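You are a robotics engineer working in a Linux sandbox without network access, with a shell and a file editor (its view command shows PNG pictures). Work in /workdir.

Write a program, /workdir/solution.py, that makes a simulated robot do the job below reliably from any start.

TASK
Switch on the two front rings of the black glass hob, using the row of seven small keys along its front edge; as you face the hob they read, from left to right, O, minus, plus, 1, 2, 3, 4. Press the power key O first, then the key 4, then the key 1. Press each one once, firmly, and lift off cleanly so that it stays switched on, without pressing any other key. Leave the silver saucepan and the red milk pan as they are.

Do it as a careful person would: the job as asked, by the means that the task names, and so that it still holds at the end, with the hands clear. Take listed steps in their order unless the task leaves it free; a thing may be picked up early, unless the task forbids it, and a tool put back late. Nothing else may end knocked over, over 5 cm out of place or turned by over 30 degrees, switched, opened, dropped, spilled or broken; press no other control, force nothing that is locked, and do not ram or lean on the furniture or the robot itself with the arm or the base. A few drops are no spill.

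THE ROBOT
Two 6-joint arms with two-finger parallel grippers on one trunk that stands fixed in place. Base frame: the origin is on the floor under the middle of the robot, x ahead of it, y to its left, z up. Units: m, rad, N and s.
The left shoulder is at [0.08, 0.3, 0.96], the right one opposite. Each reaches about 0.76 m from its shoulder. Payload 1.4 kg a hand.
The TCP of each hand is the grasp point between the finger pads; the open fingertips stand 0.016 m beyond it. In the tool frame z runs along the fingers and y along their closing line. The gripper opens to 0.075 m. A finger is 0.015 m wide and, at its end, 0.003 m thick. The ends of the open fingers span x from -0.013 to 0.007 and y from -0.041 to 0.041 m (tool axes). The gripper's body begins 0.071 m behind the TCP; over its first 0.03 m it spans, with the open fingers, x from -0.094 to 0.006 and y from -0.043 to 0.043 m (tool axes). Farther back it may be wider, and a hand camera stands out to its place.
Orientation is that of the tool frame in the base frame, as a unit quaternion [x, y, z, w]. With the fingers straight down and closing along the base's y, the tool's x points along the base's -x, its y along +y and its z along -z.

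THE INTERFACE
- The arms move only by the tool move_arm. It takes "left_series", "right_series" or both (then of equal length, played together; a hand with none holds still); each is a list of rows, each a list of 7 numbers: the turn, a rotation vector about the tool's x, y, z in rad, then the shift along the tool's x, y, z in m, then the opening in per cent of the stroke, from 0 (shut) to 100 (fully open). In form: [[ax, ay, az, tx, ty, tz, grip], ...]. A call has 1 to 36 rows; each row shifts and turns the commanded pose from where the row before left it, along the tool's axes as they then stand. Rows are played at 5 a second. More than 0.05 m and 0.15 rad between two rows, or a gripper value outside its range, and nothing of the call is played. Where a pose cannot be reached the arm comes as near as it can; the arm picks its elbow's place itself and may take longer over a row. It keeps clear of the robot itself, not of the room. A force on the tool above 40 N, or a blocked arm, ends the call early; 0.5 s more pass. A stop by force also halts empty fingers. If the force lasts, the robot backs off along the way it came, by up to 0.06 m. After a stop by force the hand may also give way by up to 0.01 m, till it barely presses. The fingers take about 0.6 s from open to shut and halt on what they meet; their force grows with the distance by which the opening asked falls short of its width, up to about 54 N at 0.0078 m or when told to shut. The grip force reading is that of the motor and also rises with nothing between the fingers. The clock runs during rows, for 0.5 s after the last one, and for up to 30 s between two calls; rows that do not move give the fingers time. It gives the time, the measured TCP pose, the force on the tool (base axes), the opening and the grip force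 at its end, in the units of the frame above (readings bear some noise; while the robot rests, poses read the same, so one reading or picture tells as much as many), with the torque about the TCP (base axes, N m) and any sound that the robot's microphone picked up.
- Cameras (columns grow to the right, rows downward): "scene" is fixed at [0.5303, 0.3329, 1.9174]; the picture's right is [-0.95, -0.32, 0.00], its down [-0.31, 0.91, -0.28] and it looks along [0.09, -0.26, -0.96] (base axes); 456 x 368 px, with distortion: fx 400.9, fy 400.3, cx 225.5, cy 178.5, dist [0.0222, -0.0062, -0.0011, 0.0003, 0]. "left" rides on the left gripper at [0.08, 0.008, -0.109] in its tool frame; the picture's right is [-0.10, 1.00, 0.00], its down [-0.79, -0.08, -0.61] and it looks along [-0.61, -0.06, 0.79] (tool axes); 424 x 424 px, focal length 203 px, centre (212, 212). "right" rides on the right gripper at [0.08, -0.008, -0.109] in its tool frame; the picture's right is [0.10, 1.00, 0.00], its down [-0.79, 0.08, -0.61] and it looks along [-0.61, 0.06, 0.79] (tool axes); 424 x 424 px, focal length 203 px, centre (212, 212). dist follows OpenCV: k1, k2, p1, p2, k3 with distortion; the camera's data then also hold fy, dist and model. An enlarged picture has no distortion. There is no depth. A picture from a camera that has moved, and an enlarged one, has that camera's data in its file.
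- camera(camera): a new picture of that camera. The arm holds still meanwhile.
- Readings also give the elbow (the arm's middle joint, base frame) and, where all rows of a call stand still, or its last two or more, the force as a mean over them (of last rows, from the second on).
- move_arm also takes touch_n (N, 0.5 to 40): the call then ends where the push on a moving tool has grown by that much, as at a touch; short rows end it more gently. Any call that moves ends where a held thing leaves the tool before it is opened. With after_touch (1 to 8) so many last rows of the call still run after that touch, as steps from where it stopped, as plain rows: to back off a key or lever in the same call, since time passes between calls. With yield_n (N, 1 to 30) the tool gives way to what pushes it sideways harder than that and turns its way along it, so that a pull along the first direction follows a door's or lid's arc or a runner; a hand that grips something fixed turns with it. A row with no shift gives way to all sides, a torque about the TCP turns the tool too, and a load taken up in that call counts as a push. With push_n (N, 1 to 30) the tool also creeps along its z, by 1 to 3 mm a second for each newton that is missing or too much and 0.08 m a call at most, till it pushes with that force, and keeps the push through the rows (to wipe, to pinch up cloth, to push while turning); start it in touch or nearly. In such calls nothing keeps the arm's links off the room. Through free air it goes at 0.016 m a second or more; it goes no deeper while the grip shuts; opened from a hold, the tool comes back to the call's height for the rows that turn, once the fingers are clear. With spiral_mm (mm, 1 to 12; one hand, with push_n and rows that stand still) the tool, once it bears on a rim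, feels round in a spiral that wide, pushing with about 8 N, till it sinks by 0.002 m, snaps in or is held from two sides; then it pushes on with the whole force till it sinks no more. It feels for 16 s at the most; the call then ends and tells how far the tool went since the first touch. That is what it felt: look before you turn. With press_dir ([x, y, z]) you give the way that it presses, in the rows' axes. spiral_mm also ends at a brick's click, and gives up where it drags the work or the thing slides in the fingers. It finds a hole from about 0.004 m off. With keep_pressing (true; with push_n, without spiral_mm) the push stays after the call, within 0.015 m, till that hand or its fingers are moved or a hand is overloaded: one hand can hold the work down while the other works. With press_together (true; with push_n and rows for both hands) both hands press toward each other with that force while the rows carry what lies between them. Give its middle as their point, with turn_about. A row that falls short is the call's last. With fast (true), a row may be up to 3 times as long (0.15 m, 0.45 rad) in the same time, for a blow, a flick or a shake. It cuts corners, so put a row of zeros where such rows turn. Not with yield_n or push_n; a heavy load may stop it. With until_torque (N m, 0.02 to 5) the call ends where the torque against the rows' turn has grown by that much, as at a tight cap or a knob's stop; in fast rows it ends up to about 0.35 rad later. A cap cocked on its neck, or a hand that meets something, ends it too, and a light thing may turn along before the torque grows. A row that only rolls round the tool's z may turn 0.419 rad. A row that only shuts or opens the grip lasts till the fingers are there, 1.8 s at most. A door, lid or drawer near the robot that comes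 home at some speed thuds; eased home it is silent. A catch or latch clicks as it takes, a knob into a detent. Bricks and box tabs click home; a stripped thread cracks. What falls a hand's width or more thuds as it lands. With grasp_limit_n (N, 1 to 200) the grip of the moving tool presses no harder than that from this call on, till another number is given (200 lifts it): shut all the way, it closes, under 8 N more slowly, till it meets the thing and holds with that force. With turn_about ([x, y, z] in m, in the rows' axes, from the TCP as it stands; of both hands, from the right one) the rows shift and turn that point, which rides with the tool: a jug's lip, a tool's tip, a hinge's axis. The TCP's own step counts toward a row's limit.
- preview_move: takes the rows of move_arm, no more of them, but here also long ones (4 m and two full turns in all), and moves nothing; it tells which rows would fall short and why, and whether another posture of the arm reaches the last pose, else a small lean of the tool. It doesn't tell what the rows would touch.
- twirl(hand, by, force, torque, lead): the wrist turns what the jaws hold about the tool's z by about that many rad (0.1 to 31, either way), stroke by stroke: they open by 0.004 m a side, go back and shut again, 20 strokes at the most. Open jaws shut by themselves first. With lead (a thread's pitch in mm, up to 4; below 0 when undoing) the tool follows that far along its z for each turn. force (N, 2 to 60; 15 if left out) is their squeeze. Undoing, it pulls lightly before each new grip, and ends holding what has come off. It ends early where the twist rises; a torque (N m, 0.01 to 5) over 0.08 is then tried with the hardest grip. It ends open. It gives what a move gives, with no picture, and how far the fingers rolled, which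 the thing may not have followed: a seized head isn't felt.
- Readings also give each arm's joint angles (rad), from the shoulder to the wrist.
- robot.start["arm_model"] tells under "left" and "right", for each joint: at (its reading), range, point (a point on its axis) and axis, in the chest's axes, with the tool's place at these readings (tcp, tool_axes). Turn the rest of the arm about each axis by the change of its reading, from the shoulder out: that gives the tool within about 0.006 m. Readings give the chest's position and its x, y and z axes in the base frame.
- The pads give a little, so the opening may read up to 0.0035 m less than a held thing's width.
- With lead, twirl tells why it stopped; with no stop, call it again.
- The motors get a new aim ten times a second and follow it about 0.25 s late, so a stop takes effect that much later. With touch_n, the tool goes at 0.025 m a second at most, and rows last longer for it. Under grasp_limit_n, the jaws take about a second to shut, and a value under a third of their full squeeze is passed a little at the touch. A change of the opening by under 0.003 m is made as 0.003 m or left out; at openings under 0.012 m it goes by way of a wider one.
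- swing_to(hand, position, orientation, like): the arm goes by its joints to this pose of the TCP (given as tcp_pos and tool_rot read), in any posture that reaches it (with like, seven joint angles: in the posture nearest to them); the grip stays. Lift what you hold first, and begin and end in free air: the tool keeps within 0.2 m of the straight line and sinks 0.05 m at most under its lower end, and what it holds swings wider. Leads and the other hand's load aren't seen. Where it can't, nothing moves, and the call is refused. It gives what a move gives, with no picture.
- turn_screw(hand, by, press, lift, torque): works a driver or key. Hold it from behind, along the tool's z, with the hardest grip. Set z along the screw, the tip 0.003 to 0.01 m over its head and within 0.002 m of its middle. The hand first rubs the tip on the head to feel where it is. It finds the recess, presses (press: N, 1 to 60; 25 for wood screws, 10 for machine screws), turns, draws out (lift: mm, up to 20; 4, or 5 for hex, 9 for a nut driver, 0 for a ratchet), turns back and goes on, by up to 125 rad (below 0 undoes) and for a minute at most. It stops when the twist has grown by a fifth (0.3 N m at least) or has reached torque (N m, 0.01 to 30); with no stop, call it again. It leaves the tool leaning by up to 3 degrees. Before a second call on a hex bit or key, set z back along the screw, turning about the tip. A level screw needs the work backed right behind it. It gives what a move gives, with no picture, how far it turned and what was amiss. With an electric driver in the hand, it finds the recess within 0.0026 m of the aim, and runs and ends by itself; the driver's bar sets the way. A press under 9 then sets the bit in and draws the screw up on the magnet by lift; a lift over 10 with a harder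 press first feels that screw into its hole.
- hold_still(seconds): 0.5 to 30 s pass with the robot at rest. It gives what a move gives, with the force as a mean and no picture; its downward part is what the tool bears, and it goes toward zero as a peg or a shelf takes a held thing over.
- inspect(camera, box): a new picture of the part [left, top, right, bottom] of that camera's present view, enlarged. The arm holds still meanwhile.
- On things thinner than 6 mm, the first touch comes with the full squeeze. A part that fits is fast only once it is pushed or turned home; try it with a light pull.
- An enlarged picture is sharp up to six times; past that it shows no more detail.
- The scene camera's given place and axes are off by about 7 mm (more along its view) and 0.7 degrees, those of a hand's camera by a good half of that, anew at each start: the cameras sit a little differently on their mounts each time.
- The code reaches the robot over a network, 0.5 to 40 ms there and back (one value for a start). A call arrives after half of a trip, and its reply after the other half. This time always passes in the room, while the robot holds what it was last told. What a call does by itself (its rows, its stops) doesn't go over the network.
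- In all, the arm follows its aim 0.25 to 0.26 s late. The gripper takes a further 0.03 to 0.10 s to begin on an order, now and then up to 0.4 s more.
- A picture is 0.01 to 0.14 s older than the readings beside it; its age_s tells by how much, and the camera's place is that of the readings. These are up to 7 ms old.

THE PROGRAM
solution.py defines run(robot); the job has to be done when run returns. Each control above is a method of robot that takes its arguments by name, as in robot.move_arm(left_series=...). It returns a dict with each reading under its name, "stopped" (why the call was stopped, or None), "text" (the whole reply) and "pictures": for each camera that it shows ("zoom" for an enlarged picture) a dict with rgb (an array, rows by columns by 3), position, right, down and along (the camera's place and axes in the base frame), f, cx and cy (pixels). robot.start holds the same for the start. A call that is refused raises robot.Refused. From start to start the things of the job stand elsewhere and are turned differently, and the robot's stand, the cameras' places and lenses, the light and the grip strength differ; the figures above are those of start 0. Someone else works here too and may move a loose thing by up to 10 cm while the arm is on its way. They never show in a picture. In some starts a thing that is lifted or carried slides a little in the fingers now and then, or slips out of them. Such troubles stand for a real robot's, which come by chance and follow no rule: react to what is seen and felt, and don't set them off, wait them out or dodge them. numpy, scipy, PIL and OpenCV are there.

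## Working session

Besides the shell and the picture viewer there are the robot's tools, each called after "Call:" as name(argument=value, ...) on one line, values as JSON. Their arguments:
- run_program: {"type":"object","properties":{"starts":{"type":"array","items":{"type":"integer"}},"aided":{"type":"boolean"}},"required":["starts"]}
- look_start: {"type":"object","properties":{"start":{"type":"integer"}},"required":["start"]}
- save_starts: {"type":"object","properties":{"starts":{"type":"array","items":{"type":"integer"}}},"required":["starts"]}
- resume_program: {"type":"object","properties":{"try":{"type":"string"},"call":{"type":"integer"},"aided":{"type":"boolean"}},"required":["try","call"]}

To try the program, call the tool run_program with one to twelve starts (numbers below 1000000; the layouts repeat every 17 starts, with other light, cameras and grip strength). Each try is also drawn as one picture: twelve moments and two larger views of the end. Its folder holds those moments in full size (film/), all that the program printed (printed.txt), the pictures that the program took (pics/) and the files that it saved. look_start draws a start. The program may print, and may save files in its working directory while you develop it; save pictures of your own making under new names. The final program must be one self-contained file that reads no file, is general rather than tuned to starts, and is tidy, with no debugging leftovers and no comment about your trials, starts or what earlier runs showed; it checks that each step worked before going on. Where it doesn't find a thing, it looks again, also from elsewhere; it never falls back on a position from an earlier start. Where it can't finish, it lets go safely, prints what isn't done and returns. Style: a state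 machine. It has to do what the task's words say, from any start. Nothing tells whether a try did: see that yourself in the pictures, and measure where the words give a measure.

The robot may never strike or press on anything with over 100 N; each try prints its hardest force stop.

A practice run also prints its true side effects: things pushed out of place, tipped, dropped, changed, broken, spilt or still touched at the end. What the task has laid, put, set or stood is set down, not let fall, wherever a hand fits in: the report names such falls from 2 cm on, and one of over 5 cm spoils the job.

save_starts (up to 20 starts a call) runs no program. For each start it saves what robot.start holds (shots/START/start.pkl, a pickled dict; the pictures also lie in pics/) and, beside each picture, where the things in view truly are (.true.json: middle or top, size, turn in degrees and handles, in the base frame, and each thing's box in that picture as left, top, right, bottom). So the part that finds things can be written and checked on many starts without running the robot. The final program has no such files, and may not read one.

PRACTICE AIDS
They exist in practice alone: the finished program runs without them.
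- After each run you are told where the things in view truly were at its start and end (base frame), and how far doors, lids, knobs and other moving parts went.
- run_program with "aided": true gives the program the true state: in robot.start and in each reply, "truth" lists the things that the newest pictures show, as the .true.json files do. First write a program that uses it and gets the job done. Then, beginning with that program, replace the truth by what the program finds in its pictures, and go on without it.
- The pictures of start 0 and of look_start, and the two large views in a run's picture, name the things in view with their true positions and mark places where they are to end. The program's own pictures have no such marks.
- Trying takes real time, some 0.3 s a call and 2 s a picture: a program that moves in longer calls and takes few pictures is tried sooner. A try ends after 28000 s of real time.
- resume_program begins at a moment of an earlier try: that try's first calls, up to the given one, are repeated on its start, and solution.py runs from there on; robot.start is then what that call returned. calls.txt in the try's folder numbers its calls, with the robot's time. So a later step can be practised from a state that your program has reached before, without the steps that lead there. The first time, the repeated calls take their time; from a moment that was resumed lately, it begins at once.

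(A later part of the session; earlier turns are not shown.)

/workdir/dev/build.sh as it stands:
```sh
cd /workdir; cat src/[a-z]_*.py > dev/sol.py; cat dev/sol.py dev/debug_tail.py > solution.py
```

Call:
run_program(starts=[163], aided=true)

```text
start 163: the program ran to its end; ended at 164 s after 144 calls; force stops 0; side effects: none; picture: runs/022_start163/film.png
truly, at the start (base frame, m): hob power key middle [0.504, 0.258, 0.911], slid to -0.0 (shut 0.0, open 0.002); hob four zone key middle [0.504, -0.002, 0.911], slid to -0.0 (shut 0.0, open 0.002); hob one zone key middle [0.504, 0.118, 0.911], slid to -0.0 (shut 0.0, open 0.002); hob two zone key middle [0.504, 0.078, 0.911], slid to -0.0 (shut 0.0, open 0.002); hob three zone key middle [0.504, 0.038, 0.911], slid to -0.0 (shut 0.0, open 0.002); hob plus key middle [0.504, 0.178, 0.911], slid to -0.0 (shut 0.0, open 0.002); hob minus key middle [0.504, 0.218, 0.911], slid to -0.0 (shut 0.0, open 0.002); milk pan middle [0.714, 0.009, 0.962], turned 25.0 degrees; saucepan middle [0.748, 0.256, 0.97], turned 0.0 degrees; oven function knob middle [0.448, 0.276, 0.8], turned to -0.0 degrees (shut 0.0, open 180.0); oven temperature knob middle [0.448, -0.022, 0.8], turned to -0.0 degrees (shut 0.0, open 260.0); white tub middle [0.275, 0.635, 0.92], turned 0.0 degrees; lid middle [0.275, 0.635, 0.935], turned 0.0 degrees; fridge door middle [0.477, -0.665, 1.065], turned to 0.0 degrees (shut 0.0, open 100.0); oven manual middle [0.685, 0.515, 0.915], turned 42.0 degrees; oven door middle [0.467, 0.128, 0.509], turned to -0.0 degrees (shut 0.0, open 86.0)
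truly, at the end (base frame, m): hob power key middle [0.504, 0.258, 0.911], slid to -0.0 (shut 0.0, open 0.002); hob four zone key middle [0.504, -0.002, 0.911], slid to -0.0 (shut 0.0, open 0.002); hob one zone key middle [0.504, 0.118, 0.911], slid to -0.0 (shut 0.0, open 0.002); hob two zone key middle [0.504, 0.078, 0.911], slid to -0.0 (shut 0.0, open 0.002); hob three zone key middle [0.504, 0.038, 0.911], slid to -0.0 (shut 0.0, open 0.002); hob plus key middle [0.504, 0.178, 0.911], slid to -0.0 (shut 0.0, open 0.002); hob minus key middle [0.504, 0.218, 0.911], slid to -0.0 (shut 0.0, open 0.002); milk pan middle [0.714, 0.009, 0.962], turned 25.0 degrees; saucepan middle [0.748, 0.256, 0.97], turned 0.0 degrees; oven function knob middle [0.448, 0.276, 0.8], turned to -0.0 degrees (shut 0.0, open 180.0); lid middle [0.275, 0.635, 0.935], turned 0.0 degrees; white tub middle [0.275, 0.635, 0.92], turned 0.0 degrees; oven temperature knob middle [0.448, -0.022, 0.8], turned to -0.0 degrees (shut 0.0, open 260.0); fridge door middle [0.477, -0.665, 1.065], turned to 0.0 degrees (shut 0.0, open 100.0)
truly, parts that move: hob power key slides from 0 (shut) to 2 (open) mm: -0 at the start, -0 to 1.2 on the way, -0 at the end; hob four zone key slides from 0 (shut) to 2 (open) mm: -0 at the start, -0 to 1.4 on the way, -0 at the end; hob one zone key slides from 0 (shut) to 2 (open) mm: -0 at the start, -0 to 1.4 on the way, -0 at the end; hob two zone key slides from 0 (shut) to 2 (open) mm: -0 at the start, -0 to -0 on the way, -0 at the end; hob three zone key slides from 0 (shut) to 2 (open) mm: -0 at the start, -0 to -0 on the way, -0 at the end; hob plus key slides from 0 (shut) to 2 (open) mm: -0 at the start, -0 to -0 on the way, -0 at the end; hob minus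 key slides from 0 (shut) to 2 (open) mm: -0 at the start, -0 to -0 on the way, -0 at the end; oven function knob turns from 0 (shut) to 180 (open) degrees: -0 at the start, -0 to -0 on the way, -0 at the end
close_in: the saucepan moved
key O clicked on
press: key 4 did not click
key 4 clicked on
ring 4 glows
key 1 clicked on
ring 1 is not yet seen to glow
done: both front rings are on
```

```bash
cd /workdir && sh dev/build.sh && cp dev/sol.py solution.py && md5sum solution.py && grep -n -i "debug\|open(\|pickle\|truth\|start [0-9]\|trial" solution.py; awk 'length>110' solution.py; tail -5 solution.py
```

```text
9ec72799f0b080513ed41ed5a04a1e32  solution.py
        raise Setback(f"the hand camera does not make out key {self.key}")


def run(robot):
    HobJob(robot).run()
```

Call:
run_program(starts=[204,205,206,207,208,209])

```text
start 204: the program ran to its end; ended at 89 s after 72 calls; force stops 0; side effects: none; picture: runs/023_start204/film.png
truly, at the start (base frame, m): hob power key middle [0.554, 0.258, 0.911], slid to -0.0 (shut 0.0, open 0.002); hob four zone key middle [0.554, -0.002, 0.911], slid to -0.0 (shut 0.0, open 0.002); hob one zone key middle [0.554, 0.118, 0.911], slid to -0.0 (shut 0.0, open 0.002); hob two zone key middle [0.554, 0.078, 0.911], slid to -0.0 (shut 0.0, open 0.002); hob three zone key middle [0.554, 0.038, 0.911], slid to -0.0 (shut 0.0, open 0.002); hob plus key middle [0.554, 0.178, 0.911], slid to -0.0 (shut 0.0, open 0.002); hob minus key middle [0.554, 0.218, 0.911], slid to -0.0 (shut 0.0, open 0.002); milk pan middle [0.647, 0.047, 0.962], turned -178.0 degrees; saucepan middle [0.798, 0.256, 0.97], turned 0.0 degrees; oven function knob middle [0.498, 0.276, 0.8], turned to -0.0 degrees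 (shut 0.0, open 180.0); oven temperature knob middle [0.498, -0.022, 0.8], turned to -0.0 degrees (shut 0.0, open 260.0); white tub middle [0.325, 0.635, 0.92], turned 0.0 degrees; lid middle [0.325, 0.635, 0.935], turned 0.0 degrees; oven manual middle [0.735, 0.515, 0.915], turned 42.0 degrees; fridge door middle [0.527, -0.665, 1.065], turned to 0.0 degrees (shut 0.0, open 100.0); oven door middle [0.517, 0.128, 0.509], turned to -0.0 degrees (shut 0.0, open 86.0)
truly, at the end (base frame, m): hob power key middle [0.554, 0.258, 0.911], slid to -0.0 (shut 0.0, open 0.002); hob four zone key middle [0.554, -0.002, 0.911], slid to -0.0 (shut 0.0, open 0.002); hob one zone key middle [0.554, 0.118, 0.911], slid to -0.0 (shut 0.0, open 0.002); hob two zone key middle [0.554, 0.078, 0.911], slid to -0.0 (shut 0.0, open 0.002); hob three zone key middle [0.554, 0.038, 0.911], slid to -0.0 (shut 0.0, open 0.002); hob plus key middle [0.554, 0.178, 0.911], slid to -0.0 (shut 0.0, open 0.002); hob minus key middle [0.554, 0.218, 0.911], slid to -0.0 (shut 0.0, open 0.002); milk pan middle [0.647, 0.047, 0.962], turned -178.0 degrees; saucepan middle [0.798, 0.256, 0.97], turned 0.0 degrees; oven function knob middle [0.498, 0.276, 0.8], turned to -0.0 degrees (shut 0.0, open 180.0); lid middle [0.325, 0.635, 0.935], turned 0.0 degrees; white tub middle [0.325, 0.635, 0.92], turned 0.0 degrees; oven temperature knob middle [0.498, -0.022, 0.8], turned to -0.0 degrees (shut 0.0, open 260.0); fridge door middle [0.527, -0.665, 1.065], turned to 0.0 degrees (shut 0.0, open 100.0)
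truly, parts that move: hob power key slides from 0 (shut) to 2 (open) mm: -0 at the start, -0 to 1.3 on the way, -0 at the end; hob four zone key slides from 0 (shut) to 2 (open) mm: -0 at the start, -0 to 1.3 on the way, -0 at the end; hob one zone key slides from 0 (shut) to 2 (open) mm: -0 at the start, -0 to 1.3 on the way, -0 at the end; hob two zone key slides from 0 (shut) to 2 (open) mm: -0 at the start, -0 to -0 on the way, -0 at the end; hob three zone key slides from 0 (shut) to 2 (open) mm: -0 at the start, -0 to -0 on the way, -0 at the end; hob plus key slides from 0 (shut) to 2 (open) mm: -0 at the start, -0 to -0 on the way, -0 at the end; hob minus key slides from 0 (shut) to 2 (open) mm: -0 at the start, -0 to -0 on the way, -0 at the end; oven function knob turns from 0 (shut) to 180 (open) degrees: -0 at the start, -0 to -0 on the way, -0 at the end
key O clicked on
key 4 clicked on
ring 4 glows
key 1 clicked on
ring 1 glows
done: both front rings are on

start 205: the program ran to its end; ended at 77 s after 65 calls; force stops 0; side effects: none; picture: runs/023_start205/film.png
truly, at the start (base frame, m): hob power key middle [0.504, 0.308, 0.911], slid to -0.0 (shut 0.0, open 0.002); hob four zone key middle [0.504, 0.048, 0.911], slid to -0.0 (shut 0.0, open 0.002); hob one zone key middle [0.504, 0.168, 0.911], slid to -0.0 (shut 0.0, open 0.002); hob two zone key middle [0.504, 0.128, 0.911], slid to -0.0 (shut 0.0, open 0.002); hob three zone key middle [0.504, 0.088, 0.911], slid to -0.0 (shut 0.0, open 0.002); hob plus key middle [0.504, 0.228, 0.911], slid to -0.0 (shut 0.0, open 0.002); hob minus key middle [0.504, 0.268, 0.911], slid to -0.0 (shut 0.0, open 0.002); milk pan middle [0.66, 0.016, 0.962], turned -1.0 degrees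; saucepan middle [0.704, 0.236, 0.97], turned -16.0 degrees; oven function knob middle [0.448, 0.326, 0.8], turned to -0.0 degrees (shut 0.0, open 180.0); oven temperature knob middle [0.448, 0.028, 0.8], turned to -0.0 degrees (shut 0.0, open 260.0); fridge door middle [0.477, -0.615, 1.065], turned to 0.0 degrees (shut 0.0, open 100.0); white tub middle [0.275, 0.685, 0.92], turned 0.0 degrees; lid middle [0.275, 0.685, 0.935], turned 0.0 degrees; oven door middle [0.467, 0.178, 0.509], turned to -0.0 degrees (shut 0.0, open 86.0)
truly, at the end (base frame, m): hob power key middle [0.504, 0.308, 0.911], slid to -0.0 (shut 0.0, open 0.002); hob four zone key middle [0.504, 0.048, 0.911], slid to -0.0 (shut 0.0, open 0.002); hob one zone key middle [0.504, 0.168, 0.911], slid to -0.0 (shut 0.0, open 0.002); hob two zone key middle [0.504, 0.128, 0.911], slid to -0.0 (shut 0.0, open 0.002); hob three zone key middle [0.504, 0.088, 0.911], slid to -0.0 (shut 0.0, open 0.002); hob plus key middle [0.504, 0.228, 0.911], slid to -0.0 (shut 0.0, open 0.002); hob minus key middle [0.504, 0.268, 0.911], slid to -0.0 (shut 0.0, open 0.002); milk pan middle [0.66, 0.016, 0.962], turned -1.0 degrees; saucepan middle [0.704, 0.236, 0.97], turned -16.0 degrees; oven function knob middle [0.448, 0.326, 0.8], turned to -0.0 degrees (shut 0.0, open 180.0); fridge door middle [0.477, -0.615, 1.065], turned to 0.0 degrees (shut 0.0, open 100.0); lid middle [0.275, 0.685, 0.935], turned 0.0 degrees; white tub middle [0.275, 0.685, 0.92], turned 0.0 degrees; oven temperature knob middle [0.448, 0.028, 0.8], turned to -0.0 degrees (shut 0.0, open 260.0)
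truly, parts that move: hob power key slides from 0 (shut) to 2 (open) mm: -0 at the start, -0 to 1.2 on the way, -0 at the end; hob four zone key slides from 0 (shut) to 2 (open) mm: -0 at the start, -0 to 1.2 on the way, -0 at the end; hob one zone key slides from 0 (shut) to 2 (open) mm: -0 at the start, -0 to 1.4 on the way, -0 at the end; hob two zone key slides from 0 (shut) to 2 (open) mm: -0 at the start, -0 to -0 on the way, -0 at the end; hob three zone key slides from 0 (shut) to 2 (open) mm: -0 at the start, -0 to -0 on the way, -0 at the end; hob plus key slides from 0 (shut) to 2 (open) mm: -0 at the start, -0 to -0 on the way, -0 at the end; hob minus key slides from 0 (shut) to 2 (open) mm: -0 at the start, -0 to -0 on the way, -0 at the end; oven function knob turns from 0 (shut) to 180 (open) degrees: -0 at the start, -0 to -0 on the way, -0 at the end
key O clicked on
key 4 clicked on
ring 4 glows
key 1 clicked on
ring 1 glows
done: both front rings are on

start 206: the program ran to its end; ended at 88 s after 67 calls; force stops 0; side effects: none; picture: runs/023_start206/film.png
truly, at the start (base frame, m): hob power key middle [0.604, 0.258, 0.911], slid to -0.0 (shut 0.0, open 0.002); hob four zone key middle [0.604, -0.002, 0.911], slid to -0.0 (shut 0.0, open 0.002); hob one zone key middle [0.604, 0.118, 0.911], slid to -0.0 (shut 0.0, open 0.002); hob two zone key middle [0.604, 0.078, 0.911], slid to -0.0 (shut 0.0, open 0.002); hob three zone key middle [0.604, 0.038, 0.911], slid to -0.0 (shut 0.0, open 0.002); hob plus key middle [0.604, 0.178, 0.911], slid to -0.0 (shut 0.0, open 0.002); hob minus key middle [0.604, 0.218, 0.911], slid to -0.0 (shut 0.0, open 0.002); milk pan middle [0.701, -0.044, 0.962], turned -177.0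 degrees; saucepan middle [0.735, 0.194, 0.97], turned 179.0 degrees; oven function knob middle [0.548, 0.276, 0.8], turned to -0.0 degrees (shut 0.0, open 180.0); oven temperature knob middle [0.548, -0.022, 0.8], turned to -0.0 degrees (shut 0.0, open 260.0); oven manual middle [0.785, 0.515, 0.915], turned 42.0 degrees; fridge door middle [0.577, -0.665, 1.065], turned to 0.0 degrees (shut 0.0, open 100.0); oven door middle [0.567, 0.128, 0.509], turned to -0.0 degrees (shut 0.0, open 86.0)
truly, at the end (base frame, m): hob power key middle [0.604, 0.258, 0.911], slid to -0.0 (shut 0.0, open 0.002); hob four zone key middle [0.604, -0.002, 0.911], slid to -0.0 (shut 0.0, open 0.002); hob one zone key middle [0.604, 0.118, 0.911], slid to -0.0 (shut 0.0, open 0.002); hob two zone key middle [0.604, 0.078, 0.911], slid to -0.0 (shut 0.0, open 0.002); hob three zone key middle [0.604, 0.038, 0.911], slid to -0.0 (shut 0.0, open 0.002); hob plus key middle [0.604, 0.178, 0.911], slid to -0.0 (shut 0.0, open 0.002); hob minus key middle [0.604, 0.218, 0.911], slid to -0.0 (shut 0.0, open 0.002); milk pan middle [0.701, -0.044, 0.962], turned -177.0 degrees; saucepan middle [0.735, 0.194, 0.97], turned 179.0 degrees; oven function knob middle [0.548, 0.276, 0.8], turned to -0.0 degrees (shut 0.0, open 180.0)
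truly, parts that move: hob power key slides from 0 (shut) to 2 (open) mm: -0 at the start, -0 to 1.2 on the way, -0 at the end; hob four zone key slides from 0 (shut) to 2 (open) mm: -0 at the start, -0 to 1.1 on the way, -0 at the end; hob one zone key slides from 0 (shut) to 2 (open) mm: -0 at the start, -0 to 1.1 on the way, -0 at the end; hob two zone key slides from 0 (shut) to 2 (open) mm: -0 at the start, -0 to -0 on the way, -0 at the end; hob three zone key slides from 0 (shut) to 2 (open) mm: -0 at the start, -0 to -0 on the way, -0 at the end; hob plus key slides from 0 (shut) to 2 (open) mm: -0 at the start, -0 to -0 on the way, -0 at the end; hob minus key slides from 0 (shut) to 2 (open) mm: -0 at the start, -0 to -0 on the way, -0 at the end; oven function knob turns from 0 (shut) to 180 (open) degrees: -0 at the start, -0 to -0 on the way, -0 at the end
key O clicked on
key 4 clicked on
ring 4 glows
key 1 clicked on
ring 1 glows
done: both front rings are on

start 207: the program ran to its end; ended at 82 s after 67 calls; force stops 0; side effects: none; picture: runs/023_start207/film.png
truly, at the start (base frame, m): hob power key middle [0.554, 0.258, 0.911], slid to -0.0 (shut 0.0, open 0.002); hob four zone key middle [0.554, -0.002, 0.911], slid to -0.0 (shut 0.0, open 0.002); hob one zone key middle [0.554, 0.118, 0.911], slid to -0.0 (shut 0.0, open 0.002); hob two zone key middle [0.554, 0.078, 0.911], slid to -0.0 (shut 0.0, open 0.002); hob three zone key middle [0.554, 0.038, 0.911], slid to -0.0 (shut 0.0, open 0.002); hob plus key middle [0.554, 0.178, 0.911], slid to -0.0 (shut 0.0, open 0.002); hob minus key middle [0.554, 0.218, 0.911], slid to -0.0 (shut 0.0, open 0.002); milk pan middle [0.674, -0.043, 0.962], turned 27.0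 degrees; saucepan middle [0.798, 0.256, 0.97], turned 0.0 degrees; oven function knob middle [0.498, 0.276, 0.8], turned to -0.0 degrees (shut 0.0, open 180.0); oven temperature knob middle [0.498, -0.022, 0.8], turned to -0.0 degrees (shut 0.0, open 260.0); oven manual middle [0.735, 0.515, 0.915], turned 42.0 degrees; fridge door middle [0.527, -0.665, 1.065], turned to 0.0 degrees (shut 0.0, open 100.0); oven door middle [0.517, 0.128, 0.509], turned to -0.0 degrees (shut 0.0, open 86.0)
truly, at the end (base frame, m): hob power key middle [0.554, 0.258, 0.911], slid to -0.0 (shut 0.0, open 0.002); hob four zone key middle [0.554, -0.002, 0.911], slid to -0.0 (shut 0.0, open 0.002); hob one zone key middle [0.554, 0.118, 0.911], slid to -0.0 (shut 0.0, open 0.002); hob two zone key middle [0.554, 0.078, 0.911], slid to -0.0 (shut 0.0, open 0.002); hob three zone key middle [0.554, 0.038, 0.911], slid to -0.0 (shut 0.0, open 0.002); hob plus key middle [0.554, 0.178, 0.911], slid to -0.0 (shut 0.0, open 0.002); hob minus key middle [0.554, 0.218, 0.911], slid to -0.0 (shut 0.0, open 0.002); milk pan middle [0.674, -0.043, 0.962], turned 27.0 degrees; saucepan middle [0.798, 0.256, 0.97], turned 0.0 degrees; oven function knob middle [0.498, 0.276, 0.8], turned to -0.0 degrees (shut 0.0, open 180.0); oven temperature knob middle [0.498, -0.022, 0.8], turned to -0.0 degrees (shut 0.0, open 260.0); fridge door middle [0.527, -0.665, 1.065], turned to 0.0 degrees (shut 0.0, open 100.0)
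truly, parts that move: hob power key slides from 0 (shut) to 2 (open) mm: -0 at the start, -0 to 1.3 on the way, -0 at the end; hob four zone key slides from 0 (shut) to 2 (open) mm: -0 at the start, -0 to 1.2 on the way, -0 at the end; hob one zone key slides from 0 (shut) to 2 (open) mm: -0 at the start, -0 to 1.3 on the way, -0 at the end; hob two zone key slides from 0 (shut) to 2 (open) mm: -0 at the start, -0 to -0 on the way, -0 at the end; hob three zone key slides from 0 (shut) to 2 (open) mm: -0 at the start, -0 to -0 on the way, -0 at the end; hob plus key slides from 0 (shut) to 2 (open) mm: -0 at the start, -0 to -0 on the way, -0 at the end; hob minus key slides from 0 (shut) to 2 (open) mm: -0 at the start, -0 to -0 on the way, -0 at the end; oven function knob turns from 0 (shut) to 180 (open) degrees: -0 at the start, -0 to -0 on the way, -0 at the end
key O clicked on
key 4 clicked on
ring 4 glows
key 1 clicked on
ring 1 glows
done: both front rings are on

start 208: the program ran to its end; ended at 87 s after 66 calls; force stops 0; side effects: none; picture: runs/023_start208/film.png
truly, at the start (base frame, m): hob power key middle [0.604, 0.308, 0.911], slid to -0.0 (shut 0.0, open 0.002); hob four zone key middle [0.604, 0.048, 0.911], slid to -0.0 (shut 0.0, open 0.002); hob one zone key middle [0.604, 0.168, 0.911], slid to -0.0 (shut 0.0, open 0.002); hob two zone key middle [0.604, 0.128, 0.911], slid to -0.0 (shut 0.0, open 0.002); hob three zone key middle [0.604, 0.088, 0.911], slid to -0.0 (shut 0.0, open 0.002); hob plus key middle [0.604, 0.228, 0.911], slid to -0.0 (shut 0.0, open 0.002); hob minus key middle [0.604, 0.268, 0.911], slid to -0.0 (shut 0.0, open 0.002); milk pan middle [0.862, 0.041, 0.962], turned 3.0 degrees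; saucepan middle [0.851, 0.26, 0.97], turned -13.0 degrees; oven function knob middle [0.548, 0.326, 0.8], turned to -0.0 degrees (shut 0.0, open 180.0); oven temperature knob middle [0.548, 0.028, 0.8], turned to -0.0 degrees (shut 0.0, open 260.0); white tub middle [0.375, 0.685, 0.92], turned 0.0 degrees; lid middle [0.375, 0.685, 0.935], turned 0.0 degrees; fridge door middle [0.577, -0.615, 1.065], turned to 0.0 degrees (shut 0.0, open 100.0); oven door middle [0.567, 0.178, 0.509], turned to -0.0 degrees (shut 0.0, open 86.0)
truly, at the end (base frame, m): hob power key middle [0.604, 0.308, 0.911], slid to -0.0 (shut 0.0, open 0.002); hob four zone key middle [0.604, 0.048, 0.911], slid to -0.0 (shut 0.0, open 0.002); hob one zone key middle [0.604, 0.168, 0.911], slid to -0.0 (shut 0.0, open 0.002); hob two zone key middle [0.604, 0.128, 0.911], slid to -0.0 (shut 0.0, open 0.002); hob three zone key middle [0.604, 0.088, 0.911], slid to -0.0 (shut 0.0, open 0.002); hob plus key middle [0.604, 0.228, 0.911], slid to -0.0 (shut 0.0, open 0.002); hob minus key middle [0.604, 0.268, 0.911], slid to -0.0 (shut 0.0, open 0.002); milk pan middle [0.862, 0.041, 0.962], turned 3.0 degrees; saucepan middle [0.851, 0.26, 0.97], turned -13.0 degrees; oven function knob middle [0.548, 0.326, 0.8], turned to -0.0 degrees (shut 0.0, open 180.0); lid middle [0.375, 0.685, 0.935], turned 0.0 degrees; white tub middle [0.375, 0.685, 0.92], turned 0.0 degrees; fridge door middle [0.577, -0.615, 1.065], turned to 0.0 degrees (shut 0.0, open 100.0)
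truly, parts that move: hob power key slides from 0 (shut) to 2 (open) mm: -0 at the start, -0 to 1.4 on the way, -0 at the end; hob four zone key slides from 0 (shut) to 2 (open) mm: -0 at the start, -0 to 1.1 on the way, -0 at the end; hob one zone key slides from 0 (shut) to 2 (open) mm: -0 at the start, -0 to 1.3 on the way, -0 at the end; hob two zone key slides from 0 (shut) to 2 (open) mm: -0 at the start, -0 to -0 on the way, -0 at the end; hob three zone key slides from 0 (shut) to 2 (open) mm: -0 at the start, -0 to -0 on the way, -0 at the end; hob plus key slides from 0 (shut) to 2 (open) mm: -0 at the start, -0 to -0 on the way, -0 at the end; hob minus key slides from 0 (shut) to 2 (open) mm: -0 at the start, -0 to -0 on the way, -0 at the end; oven function knob turns from 0 (shut) to 180 (open) degrees: -0 at the start, -0 to -0 on the way, -0 at the end
key O clicked on
key 4 clicked on
ring 4 glows
key 1 clicked on
ring 1 glows
done: both front rings are on

start 209: the program ran to its end; ended at 87 s after 67 calls; force stops 0; side effects: none; picture: runs/023_start209/film.png
truly, at the start (base frame, m): hob power key middle [0.604, 0.308, 0.911], slid to -0.0 (shut 0.0, open 0.002); hob four zone key middle [0.604, 0.048, 0.911], slid to -0.0 (shut 0.0, open 0.002); hob one zone key middle [0.604, 0.168, 0.911], slid to -0.0 (shut 0.0, open 0.002); hob two zone key middle [0.604, 0.128, 0.911], slid to -0.0 (shut 0.0, open 0.002); hob three zone key middle [0.604, 0.088, 0.911], slid to -0.0 (shut 0.0, open 0.002); hob plus key middle [0.604, 0.228, 0.911], slid to -0.0 (shut 0.0, open 0.002); hob minus key middle [0.604, 0.268, 0.911], slid to -0.0 (shut 0.0, open 0.002); milk pan middle [0.737, 0.057, 0.962], turned 132.0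 degrees; saucepan middle [0.848, 0.306, 0.97], turned 0.0 degrees; oven function knob middle [0.548, 0.326, 0.8], turned to -0.0 degrees (shut 0.0, open 180.0); oven temperature knob middle [0.548, 0.028, 0.8], turned to -0.0 degrees (shut 0.0, open 260.0); white tub middle [0.375, 0.685, 0.92], turned 0.0 degrees; lid middle [0.375, 0.685, 0.935], turned 0.0 degrees; fridge door middle [0.577, -0.615, 1.065], turned to 0.0 degrees (shut 0.0, open 100.0); oven door middle [0.567, 0.178, 0.509], turned to -0.0 degrees (shut 0.0, open 86.0)
truly, at the end (base frame, m): hob power key middle [0.604, 0.308, 0.911], slid to -0.0 (shut 0.0, open 0.002); hob four zone key middle [0.604, 0.048, 0.911], slid to -0.0 (shut 0.0, open 0.002); hob one zone key middle [0.604, 0.168, 0.911], slid to -0.0 (shut 0.0, open 0.002); hob two zone key middle [0.604, 0.128, 0.911], slid to -0.0 (shut 0.0, open 0.002); hob three zone key middle [0.604, 0.088, 0.911], slid to -0.0 (shut 0.0, open 0.002); hob plus key middle [0.604, 0.228, 0.911], slid to -0.0 (shut 0.0, open 0.002); hob minus key middle [0.604, 0.268, 0.911], slid to -0.0 (shut 0.0, open 0.002); milk pan middle [0.737, 0.057, 0.962], turned 132.0 degrees; saucepan middle [0.848, 0.306, 0.97], turned 0.0 degrees; oven function knob middle [0.548, 0.326, 0.8], turned to -0.0 degrees (shut 0.0, open 180.0); lid middle [0.375, 0.685, 0.935], turned 0.0 degrees; white tub middle [0.375, 0.685, 0.92], turned 0.0 degrees; fridge door middle [0.577, -0.615, 1.065], turned to 0.0 degrees (shut 0.0, open 100.0)
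truly, parts that move: hob power key slides from 0 (shut) to 2 (open) mm: -0 at the start, -0 to 1.3 on the way, -0 at the end; hob four zone key slides from 0 (shut) to 2 (open) mm: -0 at the start, -0 to 1.3 on the way, -0 at the end; hob one zone key slides from 0 (shut) to 2 (open) mm: -0 at the start, -0 to 1.2 on the way, -0 at the end; hob two zone key slides from 0 (shut) to 2 (open) mm: -0 at the start, -0 to -0 on the way, -0 at the end; hob three zone key slides from 0 (shut) to 2 (open) mm: -0 at the start, -0 to -0 on the way, -0 at the end; hob plus key slides from 0 (shut) to 2 (open) mm: -0 at the start, -0 to -0 on the way, -0 at the end; hob minus key slides from 0 (shut) to 2 (open) mm: -0 at the start, -0 to -0 on the way, -0 at the end; oven function knob turns from 0 (shut) to 180 (open) degrees: -0 at the start, -0 to -0 on the way, -0 at the end
key O clicked on
key 4 clicked on
ring 4 glows
key 1 clicked on
ring 1 glows
done: both front rings are on
```

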